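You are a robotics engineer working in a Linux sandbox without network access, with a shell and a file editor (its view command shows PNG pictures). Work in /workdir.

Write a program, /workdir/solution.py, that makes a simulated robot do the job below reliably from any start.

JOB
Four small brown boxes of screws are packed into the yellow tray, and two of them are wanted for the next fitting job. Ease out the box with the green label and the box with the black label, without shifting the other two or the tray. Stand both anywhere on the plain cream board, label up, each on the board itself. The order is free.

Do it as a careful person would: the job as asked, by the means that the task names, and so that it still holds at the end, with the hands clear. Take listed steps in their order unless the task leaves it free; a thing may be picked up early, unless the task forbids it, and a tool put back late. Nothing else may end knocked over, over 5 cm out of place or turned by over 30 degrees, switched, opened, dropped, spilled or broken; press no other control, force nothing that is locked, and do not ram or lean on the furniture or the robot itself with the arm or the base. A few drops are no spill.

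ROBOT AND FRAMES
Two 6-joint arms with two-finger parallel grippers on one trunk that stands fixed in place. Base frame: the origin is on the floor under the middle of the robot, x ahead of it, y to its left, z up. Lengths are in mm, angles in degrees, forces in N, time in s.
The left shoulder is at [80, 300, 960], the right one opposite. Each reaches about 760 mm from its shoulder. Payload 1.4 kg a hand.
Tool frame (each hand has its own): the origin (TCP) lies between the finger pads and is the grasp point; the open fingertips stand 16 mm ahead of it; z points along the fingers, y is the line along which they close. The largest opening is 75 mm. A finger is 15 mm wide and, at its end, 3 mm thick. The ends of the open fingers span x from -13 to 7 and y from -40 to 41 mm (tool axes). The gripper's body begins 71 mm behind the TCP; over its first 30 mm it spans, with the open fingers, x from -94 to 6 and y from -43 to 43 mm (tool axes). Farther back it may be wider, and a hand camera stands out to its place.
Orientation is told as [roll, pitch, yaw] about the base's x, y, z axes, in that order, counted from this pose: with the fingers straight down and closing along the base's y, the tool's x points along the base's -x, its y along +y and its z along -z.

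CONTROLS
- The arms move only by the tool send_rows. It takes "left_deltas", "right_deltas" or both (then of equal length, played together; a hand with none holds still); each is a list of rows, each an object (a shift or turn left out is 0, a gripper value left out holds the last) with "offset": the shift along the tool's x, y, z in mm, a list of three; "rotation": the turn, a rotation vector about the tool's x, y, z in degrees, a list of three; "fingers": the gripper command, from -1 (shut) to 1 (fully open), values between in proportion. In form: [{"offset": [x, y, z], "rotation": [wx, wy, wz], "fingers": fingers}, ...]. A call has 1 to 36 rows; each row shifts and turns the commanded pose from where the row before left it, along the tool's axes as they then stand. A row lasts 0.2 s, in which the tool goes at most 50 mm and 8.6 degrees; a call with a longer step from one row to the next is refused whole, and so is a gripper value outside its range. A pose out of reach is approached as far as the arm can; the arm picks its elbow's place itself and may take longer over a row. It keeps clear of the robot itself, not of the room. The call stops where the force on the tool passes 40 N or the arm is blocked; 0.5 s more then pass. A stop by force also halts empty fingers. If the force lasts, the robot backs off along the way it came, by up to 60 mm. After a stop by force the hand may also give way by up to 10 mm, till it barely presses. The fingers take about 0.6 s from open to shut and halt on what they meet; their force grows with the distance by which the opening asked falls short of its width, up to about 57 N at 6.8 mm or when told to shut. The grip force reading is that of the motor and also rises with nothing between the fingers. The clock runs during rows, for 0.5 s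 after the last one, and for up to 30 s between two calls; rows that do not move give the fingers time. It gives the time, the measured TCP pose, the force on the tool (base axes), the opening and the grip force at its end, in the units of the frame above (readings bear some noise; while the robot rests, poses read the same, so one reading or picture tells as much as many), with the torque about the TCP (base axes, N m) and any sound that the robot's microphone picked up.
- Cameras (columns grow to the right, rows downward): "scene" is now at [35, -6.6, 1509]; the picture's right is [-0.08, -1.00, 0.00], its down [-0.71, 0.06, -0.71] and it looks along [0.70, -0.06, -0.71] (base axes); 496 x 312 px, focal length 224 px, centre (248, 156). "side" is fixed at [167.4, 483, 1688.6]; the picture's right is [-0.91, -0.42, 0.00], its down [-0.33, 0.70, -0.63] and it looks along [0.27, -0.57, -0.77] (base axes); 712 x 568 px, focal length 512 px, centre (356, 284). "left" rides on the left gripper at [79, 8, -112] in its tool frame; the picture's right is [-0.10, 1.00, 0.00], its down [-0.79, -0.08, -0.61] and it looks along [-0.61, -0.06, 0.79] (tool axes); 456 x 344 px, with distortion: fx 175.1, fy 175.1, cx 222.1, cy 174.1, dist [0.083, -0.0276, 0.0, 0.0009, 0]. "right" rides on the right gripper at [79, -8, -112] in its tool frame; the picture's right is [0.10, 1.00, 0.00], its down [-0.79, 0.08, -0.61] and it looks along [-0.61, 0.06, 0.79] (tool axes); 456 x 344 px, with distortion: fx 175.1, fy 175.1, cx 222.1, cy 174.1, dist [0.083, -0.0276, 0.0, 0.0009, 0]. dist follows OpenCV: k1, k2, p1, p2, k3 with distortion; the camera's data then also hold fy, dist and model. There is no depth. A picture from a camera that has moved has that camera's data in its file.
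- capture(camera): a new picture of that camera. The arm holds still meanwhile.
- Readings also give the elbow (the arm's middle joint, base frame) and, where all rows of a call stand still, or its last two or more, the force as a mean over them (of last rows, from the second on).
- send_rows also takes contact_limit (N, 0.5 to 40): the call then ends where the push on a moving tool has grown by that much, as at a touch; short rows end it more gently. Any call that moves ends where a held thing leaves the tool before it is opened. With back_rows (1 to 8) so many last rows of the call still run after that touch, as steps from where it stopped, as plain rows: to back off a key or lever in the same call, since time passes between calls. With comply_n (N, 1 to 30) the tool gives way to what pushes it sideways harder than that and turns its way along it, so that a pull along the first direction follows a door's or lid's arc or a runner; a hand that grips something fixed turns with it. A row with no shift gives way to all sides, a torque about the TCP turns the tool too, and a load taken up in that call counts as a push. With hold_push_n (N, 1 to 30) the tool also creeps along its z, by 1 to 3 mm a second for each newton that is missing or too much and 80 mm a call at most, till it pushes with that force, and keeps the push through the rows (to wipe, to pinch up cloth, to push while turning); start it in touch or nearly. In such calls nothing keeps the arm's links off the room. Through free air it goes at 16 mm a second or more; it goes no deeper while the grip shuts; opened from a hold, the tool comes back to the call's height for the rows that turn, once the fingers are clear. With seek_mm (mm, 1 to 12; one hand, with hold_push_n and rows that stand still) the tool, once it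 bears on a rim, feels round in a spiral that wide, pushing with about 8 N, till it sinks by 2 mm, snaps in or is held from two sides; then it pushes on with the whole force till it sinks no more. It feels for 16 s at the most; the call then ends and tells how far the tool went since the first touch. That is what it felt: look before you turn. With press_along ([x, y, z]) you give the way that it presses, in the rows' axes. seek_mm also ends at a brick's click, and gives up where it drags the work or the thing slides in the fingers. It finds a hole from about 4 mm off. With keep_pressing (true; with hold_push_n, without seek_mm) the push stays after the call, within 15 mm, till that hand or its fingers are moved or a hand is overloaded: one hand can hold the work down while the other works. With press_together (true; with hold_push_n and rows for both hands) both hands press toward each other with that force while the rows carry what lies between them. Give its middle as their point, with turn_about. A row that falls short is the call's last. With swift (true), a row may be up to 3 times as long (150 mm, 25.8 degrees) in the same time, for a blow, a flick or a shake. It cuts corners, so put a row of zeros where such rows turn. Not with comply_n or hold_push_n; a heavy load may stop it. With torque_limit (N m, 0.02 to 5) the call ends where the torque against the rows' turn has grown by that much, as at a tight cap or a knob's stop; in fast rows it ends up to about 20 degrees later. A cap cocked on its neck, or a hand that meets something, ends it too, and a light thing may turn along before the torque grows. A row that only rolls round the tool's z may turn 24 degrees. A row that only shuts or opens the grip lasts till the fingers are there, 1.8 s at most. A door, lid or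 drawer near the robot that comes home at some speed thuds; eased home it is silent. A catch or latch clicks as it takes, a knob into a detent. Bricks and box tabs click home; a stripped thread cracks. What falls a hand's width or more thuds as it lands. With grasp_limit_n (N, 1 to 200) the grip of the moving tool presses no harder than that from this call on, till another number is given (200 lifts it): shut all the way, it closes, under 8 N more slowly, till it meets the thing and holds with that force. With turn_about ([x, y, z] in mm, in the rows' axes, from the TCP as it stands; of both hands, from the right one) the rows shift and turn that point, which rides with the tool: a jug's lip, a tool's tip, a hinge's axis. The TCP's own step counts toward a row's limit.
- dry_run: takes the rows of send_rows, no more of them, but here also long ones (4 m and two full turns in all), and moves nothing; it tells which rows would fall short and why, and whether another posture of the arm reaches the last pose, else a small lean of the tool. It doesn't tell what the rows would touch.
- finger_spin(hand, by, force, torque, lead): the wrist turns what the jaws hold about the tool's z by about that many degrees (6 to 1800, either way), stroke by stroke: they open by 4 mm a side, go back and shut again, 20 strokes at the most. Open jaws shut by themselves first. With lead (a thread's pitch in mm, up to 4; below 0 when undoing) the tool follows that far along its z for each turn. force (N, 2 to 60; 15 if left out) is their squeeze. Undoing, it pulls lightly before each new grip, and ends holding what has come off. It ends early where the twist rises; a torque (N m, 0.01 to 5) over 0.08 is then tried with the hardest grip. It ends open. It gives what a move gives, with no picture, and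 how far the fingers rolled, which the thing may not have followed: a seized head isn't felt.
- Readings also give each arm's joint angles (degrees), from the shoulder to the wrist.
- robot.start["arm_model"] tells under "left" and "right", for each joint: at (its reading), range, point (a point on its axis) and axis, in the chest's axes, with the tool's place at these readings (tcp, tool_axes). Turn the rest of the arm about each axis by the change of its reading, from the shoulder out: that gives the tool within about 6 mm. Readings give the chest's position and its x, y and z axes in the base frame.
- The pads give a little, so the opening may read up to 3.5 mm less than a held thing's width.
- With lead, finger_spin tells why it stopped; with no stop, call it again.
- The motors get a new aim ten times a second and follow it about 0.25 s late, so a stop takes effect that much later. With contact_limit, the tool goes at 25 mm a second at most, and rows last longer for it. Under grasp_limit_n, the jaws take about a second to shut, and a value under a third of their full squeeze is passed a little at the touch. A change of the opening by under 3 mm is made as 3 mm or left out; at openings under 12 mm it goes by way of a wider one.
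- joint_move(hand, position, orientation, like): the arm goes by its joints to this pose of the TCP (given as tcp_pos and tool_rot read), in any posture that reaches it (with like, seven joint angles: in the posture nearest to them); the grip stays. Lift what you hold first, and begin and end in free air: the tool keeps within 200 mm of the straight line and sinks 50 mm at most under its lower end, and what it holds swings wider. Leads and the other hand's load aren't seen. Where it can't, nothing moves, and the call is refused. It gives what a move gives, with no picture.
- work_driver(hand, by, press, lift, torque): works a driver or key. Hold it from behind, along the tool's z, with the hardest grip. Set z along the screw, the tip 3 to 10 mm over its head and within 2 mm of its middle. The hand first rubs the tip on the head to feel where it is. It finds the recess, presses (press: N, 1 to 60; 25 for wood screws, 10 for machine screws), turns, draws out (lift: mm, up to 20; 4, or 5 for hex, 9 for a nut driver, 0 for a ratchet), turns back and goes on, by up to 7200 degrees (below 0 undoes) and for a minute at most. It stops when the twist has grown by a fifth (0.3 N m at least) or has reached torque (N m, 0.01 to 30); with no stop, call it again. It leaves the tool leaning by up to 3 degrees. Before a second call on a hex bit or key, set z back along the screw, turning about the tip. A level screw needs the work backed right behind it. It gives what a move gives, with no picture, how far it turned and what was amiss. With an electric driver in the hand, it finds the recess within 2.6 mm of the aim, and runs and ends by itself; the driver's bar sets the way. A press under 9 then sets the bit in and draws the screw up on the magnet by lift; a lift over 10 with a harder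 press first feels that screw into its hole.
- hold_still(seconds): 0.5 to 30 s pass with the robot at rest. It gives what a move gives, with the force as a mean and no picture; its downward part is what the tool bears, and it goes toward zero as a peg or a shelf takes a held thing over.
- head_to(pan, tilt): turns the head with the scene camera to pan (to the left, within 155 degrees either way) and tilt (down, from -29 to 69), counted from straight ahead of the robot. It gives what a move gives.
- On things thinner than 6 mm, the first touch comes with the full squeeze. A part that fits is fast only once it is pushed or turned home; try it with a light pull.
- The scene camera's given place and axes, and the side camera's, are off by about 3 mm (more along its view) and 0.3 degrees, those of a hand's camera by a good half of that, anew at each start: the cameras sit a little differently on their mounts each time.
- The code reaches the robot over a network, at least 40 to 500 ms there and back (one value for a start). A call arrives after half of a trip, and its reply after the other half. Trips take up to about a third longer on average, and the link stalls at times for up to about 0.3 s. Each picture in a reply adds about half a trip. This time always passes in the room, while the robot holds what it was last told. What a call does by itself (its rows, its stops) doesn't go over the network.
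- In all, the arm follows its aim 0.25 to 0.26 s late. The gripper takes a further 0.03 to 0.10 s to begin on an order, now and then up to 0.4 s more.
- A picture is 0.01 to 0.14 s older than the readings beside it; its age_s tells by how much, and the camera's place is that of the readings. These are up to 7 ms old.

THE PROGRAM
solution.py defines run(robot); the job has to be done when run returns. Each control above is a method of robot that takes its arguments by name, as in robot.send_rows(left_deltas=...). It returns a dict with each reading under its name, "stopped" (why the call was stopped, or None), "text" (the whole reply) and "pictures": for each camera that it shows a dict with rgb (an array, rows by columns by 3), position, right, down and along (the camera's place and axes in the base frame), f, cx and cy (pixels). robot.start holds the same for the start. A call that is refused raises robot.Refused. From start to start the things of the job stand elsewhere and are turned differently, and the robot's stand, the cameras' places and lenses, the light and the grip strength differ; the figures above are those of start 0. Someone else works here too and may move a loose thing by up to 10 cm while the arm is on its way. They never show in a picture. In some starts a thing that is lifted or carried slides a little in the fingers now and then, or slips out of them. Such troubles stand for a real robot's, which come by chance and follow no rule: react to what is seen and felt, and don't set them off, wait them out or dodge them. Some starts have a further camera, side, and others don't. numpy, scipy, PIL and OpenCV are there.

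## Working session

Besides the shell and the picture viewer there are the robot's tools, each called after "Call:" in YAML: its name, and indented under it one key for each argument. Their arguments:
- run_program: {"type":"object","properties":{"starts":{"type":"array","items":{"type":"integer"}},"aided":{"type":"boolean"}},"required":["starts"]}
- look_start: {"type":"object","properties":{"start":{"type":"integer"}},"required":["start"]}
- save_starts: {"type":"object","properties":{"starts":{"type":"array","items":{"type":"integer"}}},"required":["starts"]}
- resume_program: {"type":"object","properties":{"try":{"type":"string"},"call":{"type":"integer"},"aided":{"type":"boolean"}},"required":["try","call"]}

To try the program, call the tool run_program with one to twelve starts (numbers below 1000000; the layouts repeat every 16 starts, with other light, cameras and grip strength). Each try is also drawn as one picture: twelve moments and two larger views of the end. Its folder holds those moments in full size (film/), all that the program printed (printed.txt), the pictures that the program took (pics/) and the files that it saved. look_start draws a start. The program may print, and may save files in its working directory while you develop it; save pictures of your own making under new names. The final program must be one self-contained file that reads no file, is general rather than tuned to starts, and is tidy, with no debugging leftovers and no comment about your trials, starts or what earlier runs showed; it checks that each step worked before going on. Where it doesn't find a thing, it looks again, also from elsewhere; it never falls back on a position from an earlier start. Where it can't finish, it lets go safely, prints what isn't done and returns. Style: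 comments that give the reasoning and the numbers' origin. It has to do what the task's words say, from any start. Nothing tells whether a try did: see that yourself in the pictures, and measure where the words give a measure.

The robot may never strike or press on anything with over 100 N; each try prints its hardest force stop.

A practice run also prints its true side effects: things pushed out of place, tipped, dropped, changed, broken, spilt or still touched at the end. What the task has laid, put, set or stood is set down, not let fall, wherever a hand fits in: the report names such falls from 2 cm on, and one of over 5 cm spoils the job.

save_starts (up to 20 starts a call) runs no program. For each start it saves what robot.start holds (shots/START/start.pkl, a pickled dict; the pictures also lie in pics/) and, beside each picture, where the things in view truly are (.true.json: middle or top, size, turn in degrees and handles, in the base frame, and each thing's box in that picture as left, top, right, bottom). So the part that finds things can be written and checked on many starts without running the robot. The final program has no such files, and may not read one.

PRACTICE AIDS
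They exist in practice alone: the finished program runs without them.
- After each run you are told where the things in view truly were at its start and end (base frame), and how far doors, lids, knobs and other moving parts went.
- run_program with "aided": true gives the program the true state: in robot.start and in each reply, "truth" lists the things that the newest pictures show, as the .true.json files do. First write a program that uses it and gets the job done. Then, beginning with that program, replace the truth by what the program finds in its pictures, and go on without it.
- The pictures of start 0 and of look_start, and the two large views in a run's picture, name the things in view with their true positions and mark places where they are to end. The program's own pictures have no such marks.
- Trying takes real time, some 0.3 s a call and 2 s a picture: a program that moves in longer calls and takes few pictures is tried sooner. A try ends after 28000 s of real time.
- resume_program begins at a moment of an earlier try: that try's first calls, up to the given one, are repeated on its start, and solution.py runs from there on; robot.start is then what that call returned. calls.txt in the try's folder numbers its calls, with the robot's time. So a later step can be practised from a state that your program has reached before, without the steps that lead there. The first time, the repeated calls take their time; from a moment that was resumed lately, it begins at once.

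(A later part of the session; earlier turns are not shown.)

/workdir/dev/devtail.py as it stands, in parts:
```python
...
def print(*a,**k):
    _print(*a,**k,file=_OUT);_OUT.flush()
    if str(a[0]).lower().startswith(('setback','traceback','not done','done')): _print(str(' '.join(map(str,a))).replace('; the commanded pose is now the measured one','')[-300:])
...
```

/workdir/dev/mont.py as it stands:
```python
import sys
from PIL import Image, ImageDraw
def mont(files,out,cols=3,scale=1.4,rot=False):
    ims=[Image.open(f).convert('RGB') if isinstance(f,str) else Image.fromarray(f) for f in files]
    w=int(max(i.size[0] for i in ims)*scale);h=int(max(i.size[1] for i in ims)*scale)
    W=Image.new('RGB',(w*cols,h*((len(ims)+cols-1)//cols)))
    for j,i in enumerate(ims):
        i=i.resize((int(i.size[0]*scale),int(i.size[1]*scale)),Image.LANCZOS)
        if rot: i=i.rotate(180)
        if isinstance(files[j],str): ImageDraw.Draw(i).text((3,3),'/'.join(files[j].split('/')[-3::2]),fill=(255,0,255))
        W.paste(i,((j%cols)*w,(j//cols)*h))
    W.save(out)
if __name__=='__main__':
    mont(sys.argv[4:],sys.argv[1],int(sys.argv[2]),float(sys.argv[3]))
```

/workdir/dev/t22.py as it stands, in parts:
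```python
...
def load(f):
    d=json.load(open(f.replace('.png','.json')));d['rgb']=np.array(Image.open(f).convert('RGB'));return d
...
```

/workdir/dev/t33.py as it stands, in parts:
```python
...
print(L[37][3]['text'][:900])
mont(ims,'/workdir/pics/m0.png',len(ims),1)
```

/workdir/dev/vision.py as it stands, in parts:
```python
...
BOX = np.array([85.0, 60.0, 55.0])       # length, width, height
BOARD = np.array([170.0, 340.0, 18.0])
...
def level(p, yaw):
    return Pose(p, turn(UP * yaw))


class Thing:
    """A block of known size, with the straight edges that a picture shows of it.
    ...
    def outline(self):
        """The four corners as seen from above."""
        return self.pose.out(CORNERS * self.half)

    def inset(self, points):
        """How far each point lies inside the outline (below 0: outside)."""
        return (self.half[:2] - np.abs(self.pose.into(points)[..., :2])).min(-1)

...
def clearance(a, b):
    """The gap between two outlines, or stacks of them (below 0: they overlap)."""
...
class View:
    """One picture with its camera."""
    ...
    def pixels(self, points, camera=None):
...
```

Call:
run_program:
  starts: [34,35,36,37,38,39,40,41,42,43,44,45]

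```text
start 34: the program ran to its end; ended at 200 s after 107 calls; force stops 0; side effects: none; picture: runs/026_start34/film.png
truly, at the start (base frame, mm): box of three and a half by sixteen screws middle [480.0, -173.0, 930.0], turned 180.0 degrees; cream panel offcut middle [419.0, 167.0, 909.0], turned 0.0 degrees; box of five by seventy screws middle [480.0, -247.0, 930.0], turned 180.0 degrees; box of four by thirty screws middle [480.0, -321.0, 930.0], turned 180.0 degrees; dowelled frame middle [420.0, -671.0, 915.0], turned -90.0 degrees; parts tray middle [480.0, -210.0, 917.0], turned 90.0 degrees; open-ended spanner middle [535.0, -621.0, 902.0], turned -86.0 degrees; abrasives drawer middle [539.0, 436.0, 782.0], slid to 0.0 (shut 0.0, open 336.0); frame stile middle [420.0, -784.0, 915.0], slid to 0.0 (shut 0.0, open 12.0); hinge borer switch middle [697.0, 405.0, 968.0], turned to -8.0 degrees (shut -8.0, open 8.0); hinge borer middle [610.0, 550.0, 1089.0], turned -90.0 degrees; hinge borer bit middle [648.0, 550.0, 1015.0], turned to 0.0 degrees (shut 0.0, open 360.0); disc sander switch middle [607.0, 20.0, 917.0], turned to -8.0 degrees (shut -8.0, open 8.0); box of four by forty screws middle [480.0, -99.0, 930.0], turned -180.0 degrees; worktop joint middle [660.0, -577.0, 919.0], turned -90.0 degrees
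truly, at the end (base frame, mm): box of three and a half by sixteen screws middle [411.0, 176.0, 945.0], turned -141.0 degrees; cream panel offcut middle [419.0, 167.0, 909.0], turned 0.0 degrees; box of five by seventy screws middle [417.0, 64.0, 945.0], turned -150.0 degrees; dowelled frame middle [420.0, -671.0, 915.0], turned -90.0 degrees; box of four by thirty screws middle [480.0, -321.0, 930.0], turned 180.0 degrees; open-ended spanner middle [535.0, -621.0, 902.0], turned -86.0 degrees; parts tray middle [480.0, -210.0, 917.0], turned 90.0 degrees; frame stile middle [420.0, -784.0, 915.0], slid to 0.0 (shut 0.0, open 12.0); abrasives drawer middle [539.0, 436.0, 782.0], slid to 0.0 (shut 0.0, open 336.0); hinge borer middle [610.0, 550.0, 1089.0], turned -90.0 degrees; hinge borer bit middle [648.0, 550.0, 1015.0], turned to 0.0 degrees (shut 0.0, open 360.0); borer clamp arm middle [580.0, 727.0, 1014.0], turned to 84.4 degrees (shut -2.0, open 87.0); worktop joint middle [660.0, -577.0, 919.0], turned -90.0 degrees; box of four by forty screws middle [480.0, -99.0, 930.0], turned -180.0 degrees; hinge borer head middle [675.0, 550.0, 1117.0], slid to -0.0 (shut 0.0, open 69.0); borer toggle clamp middle [580.0, 766.0, 1008.0], turned to 85.0 degrees (shut 0.0, open 85.0)
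truly, parts that move: abrasives drawer slides from 0 (shut) to 336 (open) mm: 0 at the start, 0 to 0 on the way, 0 at the end; frame stile slides from 0 (shut) to 12 (open) mm: 0 at the start, 0 to 0 on the way, 0 at the end; hinge borer switch turns from -8 (shut) to 8 (open) degrees: -8 at the start, -8 to -8 on the way, -8 at the end; hinge borer bit turns from 0 (shut) to 360 (open) degrees: 0 at the start, 0 to 0 on the way, 0 at the end; disc sander switch turns from -8 (shut) to 8 (open) degrees: -8 at the start, -8 to -8 on the way, -8 at the end; borer clamp arm turns from -2 (shut) to 87 (open) degrees: 84.4 at the start, 84.4 to 84.4 on the way, 84.4 at the end; hinge borer head slides from 0 (shut) to 69 (open) mm: -0 at the start, -0 to -0 on the way, -0 at the end; borer toggle clamp turns from 0 (shut) to 85 (open) degrees: 85 at the start, 85 to 85 on the way, 85 at the end
Setback: stopped in row 7 (right hand): the held thing left the tool; the commanded pose is now the measured one
Setback: stopped in row 9 (right hand): the held thing left the tool; the commanded pose is now the measured one
Done: both boxes stand on the board.

start 35: the program ran to its end; ended at 150 s after 85 calls; force stops 0; side effects: none; picture: runs/026_start35/film.png
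truly, at the start (base frame, mm): box of three and a half by sixteen screws middle [580.0, -223.0, 930.0], turned 180.0 degrees; cream panel offcut middle [593.0, 110.0, 909.0], turned -180.0 degrees; box of five by seventy screws middle [580.0, -297.0, 930.0], turned 180.0 degrees; parts tray middle [580.0, -260.0, 917.0], turned 90.0 degrees; box of four by thirty screws middle [580.0, -371.0, 930.0], turned 180.0 degrees; box of four by forty screws middle [580.0, -149.0, 930.0], turned -180.0 degrees; abrasives drawer middle [639.0, 386.0, 782.0], slid to 0.0 (shut 0.0, open 336.0); edging drawer middle [639.0, -147.0, 782.0], slid to 0.0 (shut 0.0, open 336.0)
truly, at the end (base frame, mm): box of three and a half by sixteen screws middle [573.0, 93.0, 945.0], turned -144.0 degrees; cream panel offcut middle [593.0, 110.0, 909.0], turned -180.0 degrees; box of five by seventy screws middle [582.0, -9.0, 945.0], turned -166.0 degrees; box of four by thirty screws middle [580.0, -371.0, 930.0], turned 180.0 degrees; dowelled frame middle [520.0, -721.0, 915.0], turned -90.0 degrees; parts tray middle [580.0, -260.0, 917.0], turned 90.0 degrees
truly, parts that move: abrasives drawer slides from 0 (shut) to 336 (open) mm: 0 at the start, 0 to 0 on the way, 0 at the end; edging drawer slides from 0 (shut) to 336 (open) mm: 0 at the start, 0 to 0 on the way, 0 at the end; disc sander switch turns from -8 (shut) to 8 (open) degrees: -8 at the start, -8 to -8 on the way, -8 at the end; edging iron dial turns from 0 (shut) to 120 (open) degrees: 0 at the start, 0 to 0 on the way, 0 at the end; disc sander disc turns from 0 (shut) to 360 (open) degrees: -0 at the start, -0 to -0 on the way, -0 at the end; worktop bolt nut turns from 0 (shut) to 1080 (open) degrees: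 -0 at the start, -0 to -0 on the way, -0 at the end; hinge borer switch turns from -8 (shut) to 8 (open) degrees: -8 at the start, -8 to -8 on the way, -8 at the end; hinge borer bit turns from 0 (shut) to 360 (open) degrees: 0 at the start, 0 to 0 on the way, 0 at the end
Setback: stopped in row 6 (right hand): the held thing left the tool; the commanded pose is now the measured one
Done: both boxes stand on the board.

start 36: the program ran to its end; ended at 112 s after 64 calls; force stops 0; side effects: none; picture: runs/026_start36/film.png
truly, at the start (base frame, mm): box of three and a half by sixteen screws middle [530.0, -223.0, 930.0], turned 180.0 degrees; cream panel offcut middle [531.0, 99.0, 909.0], turned -179.0 degrees; box of five by seventy screws middle [530.0, -297.0, 930.0], turned 180.0 degrees; parts tray middle [530.0, -260.0, 917.0], turned 90.0 degrees; box of four by thirty screws middle [530.0, -371.0, 930.0], turned 180.0 degrees; box of four by forty screws middle [530.0, -149.0, 930.0], turned -180.0 degrees; abrasives drawer middle [589.0, 386.0, 782.0], slid to 0.0 (shut 0.0, open 336.0); edging drawer middle [589.0, -147.0, 782.0], slid to 0.0 (shut 0.0, open 336.0); hinge borer middle [660.0, 500.0, 1089.0], turned -90.0 degrees; dowelled frame middle [470.0, -721.0, 915.0], turned -90.0 degrees; disc sander switch middle [657.0, -30.0, 917.0], turned to -8.0 degrees (shut -8.0, open 8.0)
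truly, at the end (base frame, mm): box of three and a half by sixteen screws middle [518.0, 95.0, 945.0], turned -140.0 degrees; cream panel offcut middle [531.0, 99.0, 909.0], turned -179.0 degrees; box of five by seventy screws middle [537.0, -5.0, 945.0], turned -163.0 degrees; box of four by thirty screws middle [530.0, -371.0, 930.0], turned 180.0 degrees; dowelled frame middle [470.0, -721.0, 915.0], turned -90.0 degrees; parts tray middle [530.0, -260.0, 917.0], turned 90.0 degrees; open-ended spanner middle [585.0, -671.0, 902.0], turned -86.0 degrees; borer clamp arm middle [630.0, 677.0, 1014.0], turned to 84.4 degrees (shut -2.0, open 87.0); abrasives drawer middle [589.0, 386.0, 782.0], slid to 0.0 (shut 0.0, open 336.0); box of four by forty screws middle [530.0, -149.0, 930.0], turned 180.0 degrees; hinge borer middle [660.0, 500.0, 1089.0], turned -90.0 degrees; frame stile middle [470.0, -834.0, 915.0], slid to 0.0 (shut 0.0, open 12.0); hinge borer bit middle [698.0, 500.0, 1015.0], turned to 0.0 degrees (shut 0.0, open 360.0)
truly, parts that move: abrasives drawer slides from 0 (shut) to 336 (open) mm: 0 at the start, 0 to 0 on the way, 0 at the end; edging drawer slides from 0 (shut) to 336 (open) mm: 0 at the start, 0 to 0 on the way, 0 at the end; disc sander switch turns from -8 (shut) to 8 (open) degrees: -8 at the start, -8 to -8 on the way, -8 at the end; hinge borer bit turns from 0 (shut) to 360 (open) degrees: 0 at the start, 0 to 0 on the way, 0 at the end; frame stile slides from 0 (shut) to 12 (open) mm: 0 at the start, 0 to 0 on the way, 0 at the end; borer clamp arm turns from -2 (shut) to 87 (open) degrees: 84.4 at the start, 84.4 to 84.4 on the way, 84.4 at the end; edging iron dial turns from 0 (shut) to 120 (open) degrees: 0 at the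 start, 0 to 0 on the way, 0 at the end; disc sander disc turns from 0 (shut) to 360 (open) degrees: -0 at the start, -0 to -0 on the way, -0 at the end
Done: both boxes stand on the board.

start 37: the program ran to its end; ended at 102 s after 60 calls; force stops 0; side effects: none; picture: runs/026_start37/film.png
truly, at the start (base frame, mm): box of three and a half by sixteen screws middle [530.0, -123.0, 930.0], turned 180.0 degrees; cream panel offcut middle [488.0, 210.0, 909.0], turned -3.0 degrees; box of five by seventy screws middle [530.0, -197.0, 930.0], turned 180.0 degrees; box of four by thirty screws middle [530.0, -271.0, 930.0], turned 180.0 degrees; parts tray middle [530.0, -160.0, 917.0], turned 90.0 degrees; box of four by forty screws middle [530.0, -49.0, 930.0], turned -180.0 degrees; dowelled frame middle [470.0, -621.0, 915.0], turned -90.0 degrees; abrasives drawer middle [589.0, 486.0, 782.0], slid to 0.0 (shut 0.0, open 336.0); open-ended spanner middle [585.0, -571.0, 902.0], turned -86.0 degrees; edging drawer middle [589.0, -47.0, 782.0], slid to 0.0 (shut 0.0, open 336.0); disc sander switch middle [657.0, 70.0, 917.0], turned to -8.0 degrees (shut -8.0, open 8.0)
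truly, at the end (base frame, mm): box of three and a half by sixteen screws middle [465.0, 198.0, 945.0], turned -130.0 degrees; cream panel offcut middle [488.0, 210.0, 909.0], turned -3.0 degrees; box of five by seventy screws middle [500.0, 105.0, 945.0], turned -138.0 degrees; dowelled frame middle [470.0, -621.0, 915.0], turned -90.0 degrees; box of four by thirty screws middle [530.0, -271.0, 930.0], turned 180.0 degrees; frame stile middle [470.0, -734.0, 915.0], slid to 0.0 (shut 0.0, open 12.0); open-ended spanner middle [585.0, -571.0, 902.0], turned -86.0 degrees; abrasives drawer middle [589.0, 486.0, 782.0], slid to 0.0 (shut 0.0, open 336.0); parts tray middle [530.0, -160.0, 917.0], turned 90.0 degrees
truly, parts that move: abrasives drawer slides from 0 (shut) to 336 (open) mm: 0 at the start, 0 to 0 on the way, 0 at the end; edging drawer slides from 0 (shut) to 336 (open) mm: 0 at the start, 0 to 0 on the way, 0 at the end; disc sander switch turns from -8 (shut) to 8 (open) degrees: -8 at the start, -8 to -8 on the way, -8 at the end; frame stile slides from 0 (shut) to 12 (open) mm: 0 at the start, 0 to 0 on the way, 0 at the end; disc sander disc turns from 0 (shut) to 360 (open) degrees: -0 at the start, -0 to -0 on the way, -0 at the end; edging iron dial turns from 0 (shut) to 120 (open) degrees: 0 at the start, 0 to 0 on the way, 0 at the end; worktop bolt nut turns from 0 (shut) to 1080 (open) degrees: -0 at the start, -0 to -0 on the way, -0 at the end; hinge borer switch turns from -8 (shut) to 8 (open) degrees: -8 at the start, -8 to -8 on the way, -8 at the end
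Done: both boxes stand on the board.

start 38: the program ran to its end; ended at 115 s after 59 calls; force stops 0; side effects: none; picture: runs/026_start38/film.png
truly, at the start (base frame, mm): box of three and a half by sixteen screws middle [480.0, -173.0, 930.0], turned 180.0 degrees; cream panel offcut middle [451.0, 157.0, 909.0], turned -180.0 degrees; box of five by seventy screws middle [480.0, -247.0, 930.0], turned 180.0 degrees; box of four by thirty screws middle [480.0, -321.0, 930.0], turned 180.0 degrees; dowelled frame middle [420.0, -671.0, 915.0], turned -90.0 degrees; open-ended spanner middle [535.0, -621.0, 902.0], turned -86.0 degrees; parts tray middle [480.0, -210.0, 917.0], turned 90.0 degrees; abrasives drawer middle [539.0, 436.0, 782.0], slid to 0.0 (shut 0.0, open 336.0); frame stile middle [420.0, -784.0, 915.0], slid to 0.0 (shut 0.0, open 12.0); hinge borer switch middle [697.0, 405.0, 968.0], turned to -8.0 degrees (shut -8.0, open 8.0); hinge borer middle [610.0, 550.0, 1089.0], turned -90.0 degrees; hinge borer bit middle [648.0, 550.0, 1015.0], turned to 0.0 degrees (shut 0.0, open 360.0); disc sander switch middle [607.0, 20.0, 917.0], turned to -8.0 degrees (shut -8.0, open 8.0); box of four by forty screws middle [480.0, -99.0, 930.0], turned -180.0 degrees; worktop joint middle [660.0, -577.0, 919.0], turned -90.0 degrees
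truly, at the end (base frame, mm): box of three and a half by sixteen screws middle [440.0, 158.0, 945.0], turned -129.0 degrees; cream panel offcut middle [451.0, 157.0, 909.0], turned -180.0 degrees; box of five by seventy screws middle [465.0, 53.0, 945.0], turned -154.0 degrees; box of four by thirty screws middle [480.0, -321.0, 930.0], turned -180.0 degrees; dowelled frame middle [420.0, -671.0, 915.0], turned -90.0 degrees; open-ended spanner middle [535.0, -621.0, 902.0], turned -86.0 degrees; parts tray middle [480.0, -210.0, 917.0], turned 90.0 degrees; frame stile middle [420.0, -784.0, 915.0], slid to 0.0 (shut 0.0, open 12.0); abrasives drawer middle [539.0, 436.0, 782.0], slid to 0.0 (shut 0.0, open 336.0); hinge borer middle [610.0, 550.0, 1089.0], turned -90.0 degrees; hinge borer bit middle [648.0, 550.0, 1015.0], turned to 0.0 degrees (shut 0.0, open 360.0); borer clamp arm middle [580.0, 727.0, 1014.0], turned to 84.4 degrees (shut -2.0, open 87.0); worktop joint middle [660.0, -577.0, 919.0], turned -90.0 degrees; box of four by forty screws middle [480.0, -99.0, 930.0], turned -180.0 degrees; hinge borer head middle [675.0, 550.0, 1117.0], slid to -0.0 (shut 0.0, open 69.0); borer toggle clamp middle [580.0, 766.0, 1008.0], turned to 85.0 degrees (shut 0.0, open 85.0)
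truly, parts that move: abrasives drawer slides from 0 (shut) to 336 (open) mm: 0 at the start, 0 to 0 on the way, 0 at the end; frame stile slides from 0 (shut) to 12 (open) mm: 0 at the start, 0 to 0 on the way, 0 at the end; hinge borer switch turns from -8 (shut) to 8 (open) degrees: -8 at the start, -8 to -8 on the way, -8 at the end; hinge borer bit turns from 0 (shut) to 360 (open) degrees: 0 at the start, 0 to 0 on the way, 0 at the end; disc sander switch turns from -8 (shut) to 8 (open) degrees: -8 at the start, -8 to -8 on the way, -8 at the end; borer clamp arm turns from -2 (shut) to 87 (open) degrees: 84.4 at the start, 84.4 to 84.4 on the way, 84.4 at the end; hinge borer head slides from 0 (shut) to 69 (open) mm: -0 at the start, -0 to -0 on the way, -0 at the end; borer toggle clamp turns from 0 (shut) to 85 (open) degrees: 85 at the start, 85 to 85 on the way, 85 at the end
Done: both boxes stand on the board.

start 39: the program ran to its end; ended at 167 s after 89 calls; force stops 0; side effects: none; picture: runs/026_start39/film.png
truly, at the start (base frame, mm): box of three and a half by sixteen screws middle [530.0, -173.0, 930.0], turned 180.0 degrees; cream panel offcut middle [530.0, 158.0, 909.0], turned -175.0 degrees; box of five by seventy screws middle [530.0, -247.0, 930.0], turned 180.0 degrees; box of four by thirty screws middle [530.0, -321.0, 930.0], turned 180.0 degrees; parts tray middle [530.0, -210.0, 917.0], turned 90.0 degrees; box of four by forty screws middle [530.0, -99.0, 930.0], turned -180.0 degrees; abrasives drawer middle [589.0, 436.0, 782.0], slid to 0.0 (shut 0.0, open 336.0); edging drawer middle [589.0, -97.0, 782.0], slid to 0.0 (shut 0.0, open 336.0); dowelled frame middle [470.0, -671.0, 915.0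], turned -90.0 degrees; open-ended spanner middle [585.0, -621.0, 902.0], turned -86.0 degrees; hinge borer middle [660.0, 550.0, 1089.0], turned -90.0 degrees
truly, at the end (base frame, mm): box of three and a half by sixteen screws middle [516.0, 151.0, 945.0], turned -136.0 degrees; cream panel offcut middle [530.0, 158.0, 909.0], turned -175.0 degrees; box of five by seventy screws middle [527.0, 48.0, 945.0], turned -158.0 degrees; dowelled frame middle [470.0, -671.0, 915.0], turned -90.0 degrees; box of four by thirty screws middle [530.0, -321.0, 930.0], turned 180.0 degrees; open-ended spanner middle [585.0, -621.0, 902.0], turned -86.0 degrees; parts tray middle [530.0, -210.0, 917.0], turned 90.0 degrees; frame stile middle [470.0, -784.0, 915.0], slid to 0.0 (shut 0.0, open 12.0); abrasives drawer middle [589.0, 436.0, 782.0], slid to 0.0 (shut 0.0, open 336.0)
truly, parts that move: abrasives drawer slides from 0 (shut) to 336 (open) mm: 0 at the start, 0 to 0 on the way, 0 at the end; edging drawer slides from 0 (shut) to 336 (open) mm: 0 at the start, 0 to 0 on the way, 0 at the end; frame stile slides from 0 (shut) to 12 (open) mm: 0 at the start, 0 to 0 on the way, 0 at the end; disc sander switch turns from -8 (shut) to 8 (open) degrees: -8 at the start, -8 to -8 on the way, -8 at the end; edging iron dial turns from 0 (shut) to 120 (open) degrees: 0 at the start, 0 to 0 on the way, 0 at the end; disc sander disc turns from 0 (shut) to 360 (open) degrees: -0 at the start, -0 to -0 on the way, -0 at the end; worktop bolt nut turns from 0 (shut) to 1080 (open) degrees: -0 at the start, -0 to -0 on the way, -0 at the end; hinge borer switch turns from -8 (shut) to 8 (open) degrees: -8 at the start, -8 to -8 on the way, -8 at the end
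Setback: stopped in row 4 (right hand): the held thing left the tool; the commanded pose is now the measured one
Done: both boxes stand on the board.

start 40: the program ran to its end; ended at 212 s after 113 calls; force stops 0; side effects: none; picture: runs/026_start40/film.png
truly, at the start (base frame, mm): box of three and a half by sixteen screws middle [530.0, -223.0, 930.0], turned 180.0 degrees; cream panel offcut middle [512.0, 106.0, 909.0], turned -174.0 degrees; box of five by seventy screws middle [530.0, -297.0, 930.0], turned 180.0 degrees; parts tray middle [530.0, -260.0, 917.0], turned 90.0 degrees; box of four by thirty screws middle [530.0, -371.0, 930.0], turned 180.0 degrees; box of four by forty screws middle [530.0, -149.0, 930.0], turned -180.0 degrees; abrasives drawer middle [589.0, 386.0, 782.0], slid to 0.0 (shut 0.0, open 336.0); edging drawer middle [589.0, -147.0, 782.0], slid to 0.0 (shut 0.0, open 336.0); hinge borer middle [660.0, 500.0, 1089.0], turned -90.0 degrees; disc sander switch middle [657.0, -30.0, 917.0], turned to -8.0 degrees (shut -8.0, open 8.0); dowelled frame middle [470.0, -721.0, 915.0], turned -90.0 degrees
truly, at the end (base frame, mm): box of three and a half by sixteen screws middle [498.0, 95.0, 945.0], turned -138.0 degrees; cream panel offcut middle [512.0, 106.0, 909.0], turned -174.0 degrees; box of five by seventy screws middle [517.0, -7.0, 945.0], turned -162.0 degrees; box of four by thirty screws middle [530.0, -371.0, 930.0], turned 180.0 degrees; dowelled frame middle [470.0, -721.0, 915.0], turned -90.0 degrees; parts tray middle [530.0, -260.0, 917.0], turned 90.0 degrees; open-ended spanner middle [585.0, -671.0, 902.0], turned -86.0 degrees; borer clamp arm middle [630.0, 677.0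, 1014.0], turned to 84.4 degrees (shut -2.0, open 87.0); abrasives drawer middle [589.0, 386.0, 782.0], slid to 0.0 (shut 0.0, open 336.0); box of four by forty screws middle [530.0, -149.0, 930.0], turned -180.0 degrees; hinge borer middle [660.0, 500.0, 1089.0], turned -90.0 degrees; hinge borer bit middle [698.0, 500.0, 1015.0], turned to 0.0 degrees (shut 0.0, open 360.0); frame stile middle [470.0, -834.0, 915.0], slid to 0.0 (shut 0.0, open 12.0)
truly, parts that move: abrasives drawer slides from 0 (shut) to 336 (open) mm: 0 at the start, 0 to 0 on the way, 0 at the end; edging drawer slides from 0 (shut) to 336 (open) mm: 0 at the start, 0 to 0 on the way, 0 at the end; disc sander switch turns from -8 (shut) to 8 (open) degrees: -8 at the start, -8 to -8 on the way, -8 at the end; borer clamp arm turns from -2 (shut) to 87 (open) degrees: 84.4 at the start, 84.4 to 84.4 on the way, 84.4 at the end; hinge borer bit turns from 0 (shut) to 360 (open) degrees: 0 at the start, 0 to 0 on the way, 0 at the end; frame stile slides from 0 (shut) to 12 (open) mm: 0 at the start, 0 to 0 on the way, 0 at the end; edging iron dial turns from 0 (shut) to 120 (open) degrees: 0 at the start, 0 to 0 on the way, 0 at the end; disc sander disc turns from 0 (shut) to 360 (open) degrees: -0 at the start, -0 to -0 on the way, -0 at the end
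Setback: stopped in row 1 (right hand): the held thing left the tool; the commanded pose is now the measured one
Setback: stopped in row 8 (right hand): the held thing left the tool; the commanded pose is now the measured one
Done: both boxes stand on the board.

start 41: the program ran to its end; ended at 134 s after 81 calls; force stops 0; side effects: none; picture: runs/026_start41/film.png
truly, at the start (base frame, mm): box of three and a half by sixteen screws middle [480.0, -223.0, 930.0], turned 180.0 degrees; cream panel offcut middle [410.0, 104.0, 909.0], turned -173.0 degrees; box of five by seventy screws middle [480.0, -297.0, 930.0], turned 180.0 degrees; box of four by thirty screws middle [480.0, -371.0, 930.0], turned 180.0 degrees; dowelled frame middle [420.0, -721.0, 915.0], turned -90.0 degrees; parts tray middle [480.0, -260.0, 917.0], turned 90.0 degrees; abrasives drawer middle [539.0, 386.0, 782.0], slid to 0.0 (shut 0.0, open 336.0); open-ended spanner middle [535.0, -671.0, 902.0], turned -86.0 degrees; hinge borer middle [610.0, 500.0, 1089.0], turned -90.0 degrees; hinge borer bit middle [648.0, 500.0, 1015.0], turned to 0.0 degrees (shut 0.0, open 360.0); hinge borer switch middle [697.0, 355.0, 968.0], turned to -8.0 degrees (shut -8.0, open 8.0); box of four by forty screws middle [480.0, -149.0, 930.0], turned -180.0 degrees; frame stile middle [420.0, -834.0, 915.0], slid to 0.0 (shut 0.0, open 12.0); hinge borer head middle [675.0, 500.0, 1117.0], slid to -0.0 (shut 0.0, open 69.0)
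truly, at the end (base frame, mm): box of three and a half by sixteen screws middle [399.0, 110.0, 945.0], turned -130.0 degrees; cream panel offcut middle [410.0, 104.0, 909.0], turned -173.0 degrees; box of five by seventy screws middle [412.0, -3.0, 945.0], turned -155.0 degrees; box of four by thirty screws middle [480.0, -371.0, 930.0], turned -180.0 degrees; dowelled frame middle [420.0, -721.0, 915.0], turned -90.0 degrees; parts tray middle [480.0, -260.0, 917.0], turned 90.0 degrees; open-ended spanner middle [535.0, -671.0, 902.0], turned -86.0 degrees; borer clamp arm middle [580.0, 677.0, 1014.0], turned to 84.4 degrees (shut -2.0, open 87.0); hinge borer middle [610.0, 500.0, 1089.0], turned -90.0 degrees; hinge borer bit middle [648.0, 500.0, 1015.0], turned to 0.0 degrees (shut 0.0, open 360.0); abrasives drawer middle [539.0, 386.0, 782.0], slid to 0.0 (shut 0.0, open 336.0); borer toggle clamp middle [580.0, 716.0, 1008.0], turned to 85.0 degrees (shut 0.0, open 85.0); box of four by forty screws middle [480.0, -149.0, 930.0], turned -180.0 degrees; frame stile middle [420.0, -834.0, 915.0], slid to 0.0 (shut 0.0, open 12.0); hinge borer head middle [675.0, 500.0, 1117.0], slid to -0.0 (shut 0.0, open 69.0); worktop joint middle [660.0, -627.0, 919.0], turned -90.0 degrees
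truly, parts that move: abrasives drawer slides from 0 (shut) to 336 (open) mm: 0 at the start, 0 to 0 on the way, 0 at the end; hinge borer bit turns from 0 (shut) to 360 (open) degrees: 0 at the start, 0 to 0 on the way, 0 at the end; hinge borer switch turns from -8 (shut) to 8 (open) degrees: -8 at the start, -8 to -8 on the way, -8 at the end; frame stile slides from 0 (shut) to 12 (open) mm: 0 at the start, 0 to 0 on the way, 0 at the end; hinge borer head slides from 0 (shut) to 69 (open) mm: -0 at the start, -0 to -0 on the way, -0 at the end; borer clamp arm turns from -2 (shut) to 87 (open) degrees: 84.4 at the start, 84.4 to 84.4 on the way, 84.4 at the end; borer toggle clamp turns from 0 (shut) to 85 (open) degrees: 85 at the start, 85 to 85 on the way, 85 at the end; edging drawer slides from 0 (shut) to 336 (open) mm: 0 at the start, 0 to 0 on the way, 0 at the end
Setback: stopped in row 9 (right hand): the held thing left the tool; the commanded pose is now the measured one
Done: both boxes stand on the board.

start 42: the program ran to its end; ended at 168 s after 85 calls; force stops 0; side effects: none; picture: runs/026_start42/film.png
truly, at the start (base frame, mm): box of three and a half by sixteen screws middle [530.0, -123.0, 930.0], turned 180.0 degrees; cream panel offcut middle [489.0, 197.0, 909.0], turned 0.0 degrees; box of five by seventy screws middle [530.0, -197.0, 930.0], turned 180.0 degrees; box of four by thirty screws middle [530.0, -271.0, 930.0], turned 180.0 degrees; parts tray middle [530.0, -160.0, 917.0], turned 90.0 degrees; box of four by forty screws middle [530.0, -49.0, 930.0], turned -180.0 degrees; dowelled frame middle [470.0, -621.0, 915.0], turned -90.0 degrees; abrasives drawer middle [589.0, 486.0,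 782.0], slid to 0.0 (shut 0.0, open 336.0); edging drawer middle [589.0, -47.0, 782.0], slid to 0.0 (shut 0.0, open 336.0); open-ended spanner middle [585.0, -571.0, 902.0], turned -86.0 degrees; disc sander switch middle [657.0, 70.0, 917.0], turned to -8.0 degrees (shut -8.0, open 8.0)
truly, at the end (base frame, mm): box of three and a half by sixteen screws middle [470.0, 180.0, 945.0], turned -131.0 degrees; cream panel offcut middle [489.0, 197.0, 909.0], turned 0.0 degrees; box of five by seventy screws middle [496.0, 84.0, 945.0], turned -154.0 degrees; dowelled frame middle [470.0, -621.0, 915.0], turned -90.0 degrees; box of four by thirty screws middle [530.0, -271.0, 930.0], turned -180.0 degrees; frame stile middle [470.0, -734.0, 915.0], slid to 0.0 (shut 0.0, open 12.0); open-ended spanner middle [585.0, -571.0, 902.0], turned -86.0 degrees; abrasives drawer middle [589.0, 486.0, 782.0], slid to 0.0 (shut 0.0, open 336.0); parts tray middle [530.0, -160.0, 917.0], turned 90.0 degrees
truly, parts that move: abrasives drawer slides from 0 (shut) to 336 (open) mm: 0 at the start, 0 to 0 on the way, 0 at the end; edging drawer slides from 0 (shut) to 336 (open) mm: 0 at the start, 0 to 0 on the way, 0 at the end; disc sander switch turns from -8 (shut) to 8 (open) degrees: -8 at the start, -8 to -8 on the way, -8 at the end; frame stile slides from 0 (shut) to 12 (open) mm: 0 at the start, 0 to 0 on the way, 0 at the end; edging iron dial turns from 0 (shut) to 120 (open) degrees: 0 at the start, 0 to 0 on the way, 0 at the end; disc sander disc turns from 0 (shut) to 360 (open) degrees: -0 at the start, -0 to -0 on the way, -0 at the end; worktop bolt nut turns from 0 (shut) to 1080 (open) degrees: -0 at the start, -0 to -0 on the way, -0 at the end; hinge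 borer switch turns from -8 (shut) to 8 (open) degrees: -8 at the start, -8 to -8 on the way, -8 at the end
Setback: stopped in row 6 (right hand): the held thing left the tool; the commanded pose is now the measured one
Done: both boxes stand on the board.

start 43: the program ran to its end; ended at 105 s after 62 calls; force stops 0; side effects: none; picture: runs/026_start43/film.png
truly, at the start (base frame, mm): box of three and a half by sixteen screws middle [530.0, -223.0, 930.0], turned 180.0 degrees; cream panel offcut middle [541.0, 100.0, 909.0], turned -179.0 degrees; box of five by seventy screws middle [530.0, -297.0, 930.0], turned 180.0 degrees; parts tray middle [530.0, -260.0, 917.0], turned 90.0 degrees; box of four by thirty screws middle [530.0, -371.0, 930.0], turned 180.0 degrees; box of four by forty screws middle [530.0, -149.0, 930.0], turned -180.0 degrees; abrasives drawer middle [589.0, 386.0, 782.0], slid to 0.0 (shut 0.0, open 336.0); edging drawer middle [589.0, -147.0, 782.0], slid to 0.0 (shut 0.0, open 336.0); hinge borer middle [660.0, 500.0, 1089.0], turned -90.0 degrees; disc sander switch middle [657.0, -30.0, 917.0], turned to -8.0 degrees (shut -8.0, open 8.0); dowelled frame middle [470.0, -721.0, 915.0], turned -90.0 degrees
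truly, at the end (base frame, mm): box of three and a half by sixteen screws middle [520.0, 69.0, 945.0], turned -155.0 degrees; cream panel offcut middle [541.0, 100.0, 909.0], turned -179.0 degrees; box of five by seventy screws middle [560.0, -17.0, 945.0], turned -166.0 degrees; box of four by thirty screws middle [530.0, -371.0, 930.0], turned -180.0 degrees; dowelled frame middle [470.0, -721.0, 915.0], turned -90.0 degrees; parts tray middle [530.0, -260.0, 917.0], turned 90.0 degrees; open-ended spanner middle [585.0, -671.0, 902.0], turned -86.0 degrees; borer clamp arm middle [630.0, 677.0, 1014.0], turned to 84.4 degrees (shut -2.0, open 87.0); abrasives drawer middle [589.0, 386.0, 782.0], slid to 0.0 (shut 0.0, open 336.0); box of four by forty screws middle [530.0, -149.0, 930.0], turned -180.0 degrees; hinge borer middle [660.0, 500.0, 1089.0], turned -90.0 degrees; frame stile middle [470.0, -834.0, 915.0], slid to 0.0 (shut 0.0, open 12.0); hinge borer bit middle [698.0, 500.0, 1015.0], turned to 0.0 degrees (shut 0.0, open 360.0)
truly, parts that move: abrasives drawer slides from 0 (shut) to 336 (open) mm: 0 at the start, 0 to 0 on the way, 0 at the end; edging drawer slides from 0 (shut) to 336 (open) mm: 0 at the start, 0 to 0 on the way, 0 at the end; disc sander switch turns from -8 (shut) to 8 (open) degrees: -8 at the start, -8 to -8 on the way, -8 at the end; borer clamp arm turns from -2 (shut) to 87 (open) degrees: 84.4 at the start, 84.4 to 84.4 on the way, 84.4 at the end; hinge borer bit turns from 0 (shut) to 360 (open) degrees: 0 at the start, 0 to 0 on the way, 0 at the end; frame stile slides from 0 (shut) to 12 (open) mm: 0 at the start, 0 to 0 on the way, 0 at the end; edging iron dial turns from 0 (shut) to 120 (open) degrees: 0 at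 the start, 0 to 0 on the way, 0 at the end; disc sander disc turns from 0 (shut) to 360 (open) degrees: -0 at the start, -0 to -0 on the way, -0 at the end
Done: both boxes stand on the board.

start 44: the program ran to its end; ended at 99 s after 62 calls; force stops 0; side effects: none; picture: runs/026_start44/film.png
truly, at the start (base frame, mm): box of three and a half by sixteen screws middle [530.0, -223.0, 930.0], turned 180.0 degrees; cream panel offcut middle [444.0, 107.0, 909.0], turned -4.0 degrees; box of five by seventy screws middle [530.0, -297.0, 930.0], turned 180.0 degrees; parts tray middle [530.0, -260.0, 917.0], turned 90.0 degrees; box of four by thirty screws middle [530.0, -371.0, 930.0], turned 180.0 degrees; box of four by forty screws middle [530.0, -149.0, 930.0], turned -180.0 degrees; abrasives drawer middle [589.0, 386.0, 782.0], slid to 0.0 (shut 0.0, open 336.0); edging drawer middle [589.0, -147.0, 782.0], slid to 0.0 (shut 0.0, open 336.0); hinge borer middle [660.0, 500.0, 1089.0], turned -90.0 degrees; dowelled frame middle [470.0, -721.0, 915.0], turned -90.0 degrees; disc sander switch middle [657.0, -30.0, 917.0], turned to -8.0 degrees (shut -8.0, open 8.0)
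truly, at the end (base frame, mm): box of three and a half by sixteen screws middle [432.0, 116.0, 945.0], turned -148.0 degrees; cream panel offcut middle [444.0, 107.0, 909.0], turned -4.0 degrees; box of five by seventy screws middle [426.0, 10.0, 945.0], turned -155.0 degrees; box of four by thirty screws middle [530.0, -371.0, 930.0], turned 180.0 degrees; dowelled frame middle [470.0, -721.0, 915.0], turned -90.0 degrees; parts tray middle [530.0, -260.0, 917.0], turned 90.0 degrees; open-ended spanner middle [585.0, -671.0, 902.0], turned -86.0 degrees; abrasives drawer middle [589.0, 386.0, 782.0], slid to 0.0 (shut 0.0, open 336.0); borer clamp arm middle [630.0, 677.0, 1014.0], turned to 84.4 degrees (shut -2.0, open 87.0); frame stile middle [470.0, -834.0, 915.0], slid to 0.0 (shut 0.0, open 12.0); hinge borer middle [660.0, 500.0, 1089.0], turned -90.0 degrees; hinge borer bit middle [698.0, 500.0, 1015.0], turned to 0.0 degrees (shut 0.0, open 360.0)
truly, parts that move: abrasives drawer slides from 0 (shut) to 336 (open) mm: 0 at the start, 0 to 0 on the way, 0 at the end; edging drawer slides from 0 (shut) to 336 (open) mm: 0 at the start, 0 to 0 on the way, 0 at the end; disc sander switch turns from -8 (shut) to 8 (open) degrees: -8 at the start, -8 to -8 on the way, -8 at the end; borer clamp arm turns from -2 (shut) to 87 (open) degrees: 84.4 at the start, 84.4 to 84.4 on the way, 84.4 at the end; frame stile slides from 0 (shut) to 12 (open) mm: 0 at the start, 0 to 0 on the way, 0 at the end; edging iron dial turns from 0 (shut) to 120 (open) degrees: 0 at the start, 0 to 0 on the way, 0 at the end; disc sander disc turns from 0 (shut) to 360 (open) degrees: -0 at the start, -0 to -0 on the way, -0 at the end; worktop bolt nut turns from 0 (shut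) to 1080 (open) degrees: -0 at the start, -0 to -0 on the way, -0 at the end
Done: both boxes stand on the board.

start 45: the program ran to its end; ended at 645 s after 294 calls; force stops 0; side effects: none; picture: runs/026_start45/film.png
truly, at the start (base frame, mm): box of three and a half by sixteen screws middle [530.0, -223.0, 930.0], turned 180.0 degrees; cream panel offcut middle [507.0, 117.0, 909.0], turned -1.0 degrees; box of five by seventy screws middle [530.0, -297.0, 930.0], turned 180.0 degrees; parts tray middle [530.0, -260.0, 917.0], turned 90.0 degrees; box of four by thirty screws middle [530.0, -371.0, 930.0], turned 180.0 degrees; box of four by forty screws middle [530.0, -149.0, 930.0], turned -180.0 degrees; abrasives drawer middle [589.0, 386.0, 782.0], slid to 0.0 (shut 0.0, open 336.0); edging drawer middle [589.0, -147.0, 782.0], slid to 0.0 (shut 0.0, open 336.0); hinge borer middle [660.0, 500.0, 1089.0], turned -90.0 degrees; dowelled frame middle [470.0, -721.0, 915.0], turned -90.0 degrees; disc sander switch middle [657.0, -30.0, 917.0], turned to -8.0 degrees (shut -8.0, open 8.0)
truly, at the end (base frame, mm): box of three and a half by sixteen screws middle [493.0, 103.0, 945.0], turned -137.0 degrees; cream panel offcut middle [507.0, 117.0, 909.0], turned -1.0 degrees; box of five by seventy screws middle [493.0, 230.0, 945.0], turned 170.0 degrees; box of four by thirty screws middle [530.0, -371.0, 930.0], turned -180.0 degrees; dowelled frame middle [470.0, -721.0, 915.0], turned -90.0 degrees; parts tray middle [530.0, -260.0, 917.0], turned 90.0 degrees; open-ended spanner middle [585.0, -671.0, 902.0], turned -86.0 degrees; abrasives drawer middle [589.0, 386.0, 782.0], slid to 0.0 (shut 0.0, open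 336.0); box of four by forty screws middle [529.0, -149.0, 930.0], turned -179.0 degrees; borer clamp arm middle [630.0, 677.0, 1014.0], turned to 84.4 degrees (shut -2.0, open 87.0); hinge borer middle [660.0, 500.0, 1089.0], turned -90.0 degrees; frame stile middle [470.0, -834.0, 915.0], slid to 0.0 (shut 0.0, open 12.0)
truly, parts that move: abrasives drawer slides from 0 (shut) to 336 (open) mm: 0 at the start, 0 to 0 on the way, 0 at the end; edging drawer slides from 0 (shut) to 336 (open) mm: 0 at the start, 0 to 0 on the way, 0 at the end; disc sander switch turns from -8 (shut) to 8 (open) degrees: -8 at the start, -8 to -8 on the way, -8 at the end; borer clamp arm turns from -2 (shut) to 87 (open) degrees: 84.4 at the start, 84.4 to 84.4 on the way, 84.4 at the end; hinge borer bit turns from 0 (shut) to 360 (open) degrees: 0 at the start, 0 to 0 on the way, 0 at the end; frame stile slides from 0 (shut) to 12 (open) mm: 0 at the start, 0 to 0 on the way, 0 at the end; edging iron dial turns from 0 (shut) to 120 (open) degrees: 0 at the start, 0 to 0 on the way, 0 at the end; disc sander disc turns from 0 (shut) to 360 (open) degrees: -0 at the start, -0 to -0 on the way, -0 at the end
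Setback: stopped in row 3 (right hand): the held thing left the tool; the commanded pose is now the measured one
Setback: stopped in row 10 (right hand): the held thing left the tool; the commanded pose is now the measured one
Setback: stopped in row 7 (right hand): the held thing left the tool; the commanded pose is now the measured one
Setback: stopped in row 1 (right hand): the held thing left the tool; the commanded pose is now the measured one
Setback: the black box and a free place on the board are not both within reach
Setback: the black box and a free place on the board are not both within reach
Setback: stopped in row 3 (right hand): the held thing left the tool; the commanded pose is now the measured one
Setback: the black box and a free place on the board are not both within reach
Setback: stopped in row 5 (left hand): the held thing left the tool; the commanded pose is now the measured one
Setback: stopped in row 4 (left hand): the held thing left the tool; the commanded pose is now the measured one
Done: both boxes stand on the board.
```

```bash
cd /workdir/dev && ls ../runs/026_start45 ../runs/026_start45/film | head -30 && python3 - <<'E'
import glob,cv2,numpy as np,json
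from mont import mont
from PIL import Image
D={34:((411,176,-141),(417,64,-150),(419,167,0)),35:((573,93,-144),(582,-9,-166),(593,110,180)),36:((518,95,-140),(537,-5,-163),(531,99,-179)),
37:((465,198,-130),(500,105,-138),(488,210,-3)),38:((440,158,-129),(465,53,-154),(451,157,180)),39:((516,151,-136),(527,48,-158),(530,158,-175)),
40:((498,95,-138),(517,-7,-162),(512,106,-174)),41:((399,110,-130),(412,-3,-155),(410,104,-173)),42:((470,180,-131),(496,84,-154),(489,197,0)),
43:((520,69,-155),(560,-17,-166),(541,100,-179)),44:((432,116,-148),(426,10,-155),(444,107,-4)),45:((493,103,-137),(493,230,170),(507,117,-1))}
from vision import *
ims=[]
for s,(g,b,bd) in D.items():
    T=lambda n,sz,v:Thing(n,sz,level([v[0],v[1],945],v[2]))
    G,B,BD=T('green',BOX,g),T('black',BOX,b),T('board',BOARD,bd)
    print(s,'inside board',BD.inset(G.outline()).min().round(),BD.inset(B.outline()).min().round(),'apart',clearance(G.outline(),B.outline()).round())
    f=sorted(glob.glob(f'/workdir/runs/026_start{s}/pics/*scene.png'))[-1]
    j=json.load(open(f[:-4]+'.json'));j=dict(j);j['rgb']=np.asarray(Image.open(f).convert('RGB'))
    try:
        v=View(j);c=v.pixels(np.array([bd[0],bd[1]-150,930.])).astype(int)
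    except Exception as e:
        print(list(j));raise
    x0=max(0,c[0]-110);y0=max(0,c[1]-45)
    im=cv2.resize(j['rgb'][y0:y0+90,x0:x0+220],(550,225),interpolation=cv2.INTER_CUBIC);cv2.putText(im,str(s),(3,16),0,.6,(255,0,255),2);ims.append(im)
mont(ims,'/workdir/pics/m0.png',3,1)
E
```

```text
../runs/026_start45:
calls.txt
film
film.png
pics
printed.txt
solution.py

../runs/026_start45/film:
00_0s.png
01_31s.png
02_52s.png
03_85s.png
04_138s.png
05_193s.png
06_271s.png
07_345s.png
08_449s.png
09_566s.png
10_605s.png
11_645s.png
34 inside board 25.0 20.0 apart 34.0
35 inside board 13.0 12.0 apart 27.0
36 inside board 20.0 25.0 apart 27.0
37 inside board 13.0 15.0 apart 27.0
38 inside board 24.0 20.0 apart 30.0
39 inside board 19.0 20.0 apart 26.0
40 inside board 18.0 19.0 apart 28.0
41 inside board 23.0 22.0 apart 33.0
42 inside board 15.0 11.0 apart 23.0
43 inside board 12.0 14.0 apart 27.0
44 inside board 20.0 22.0 apart 29.0
45 inside board 20.0 21.0 apart 43.0
```

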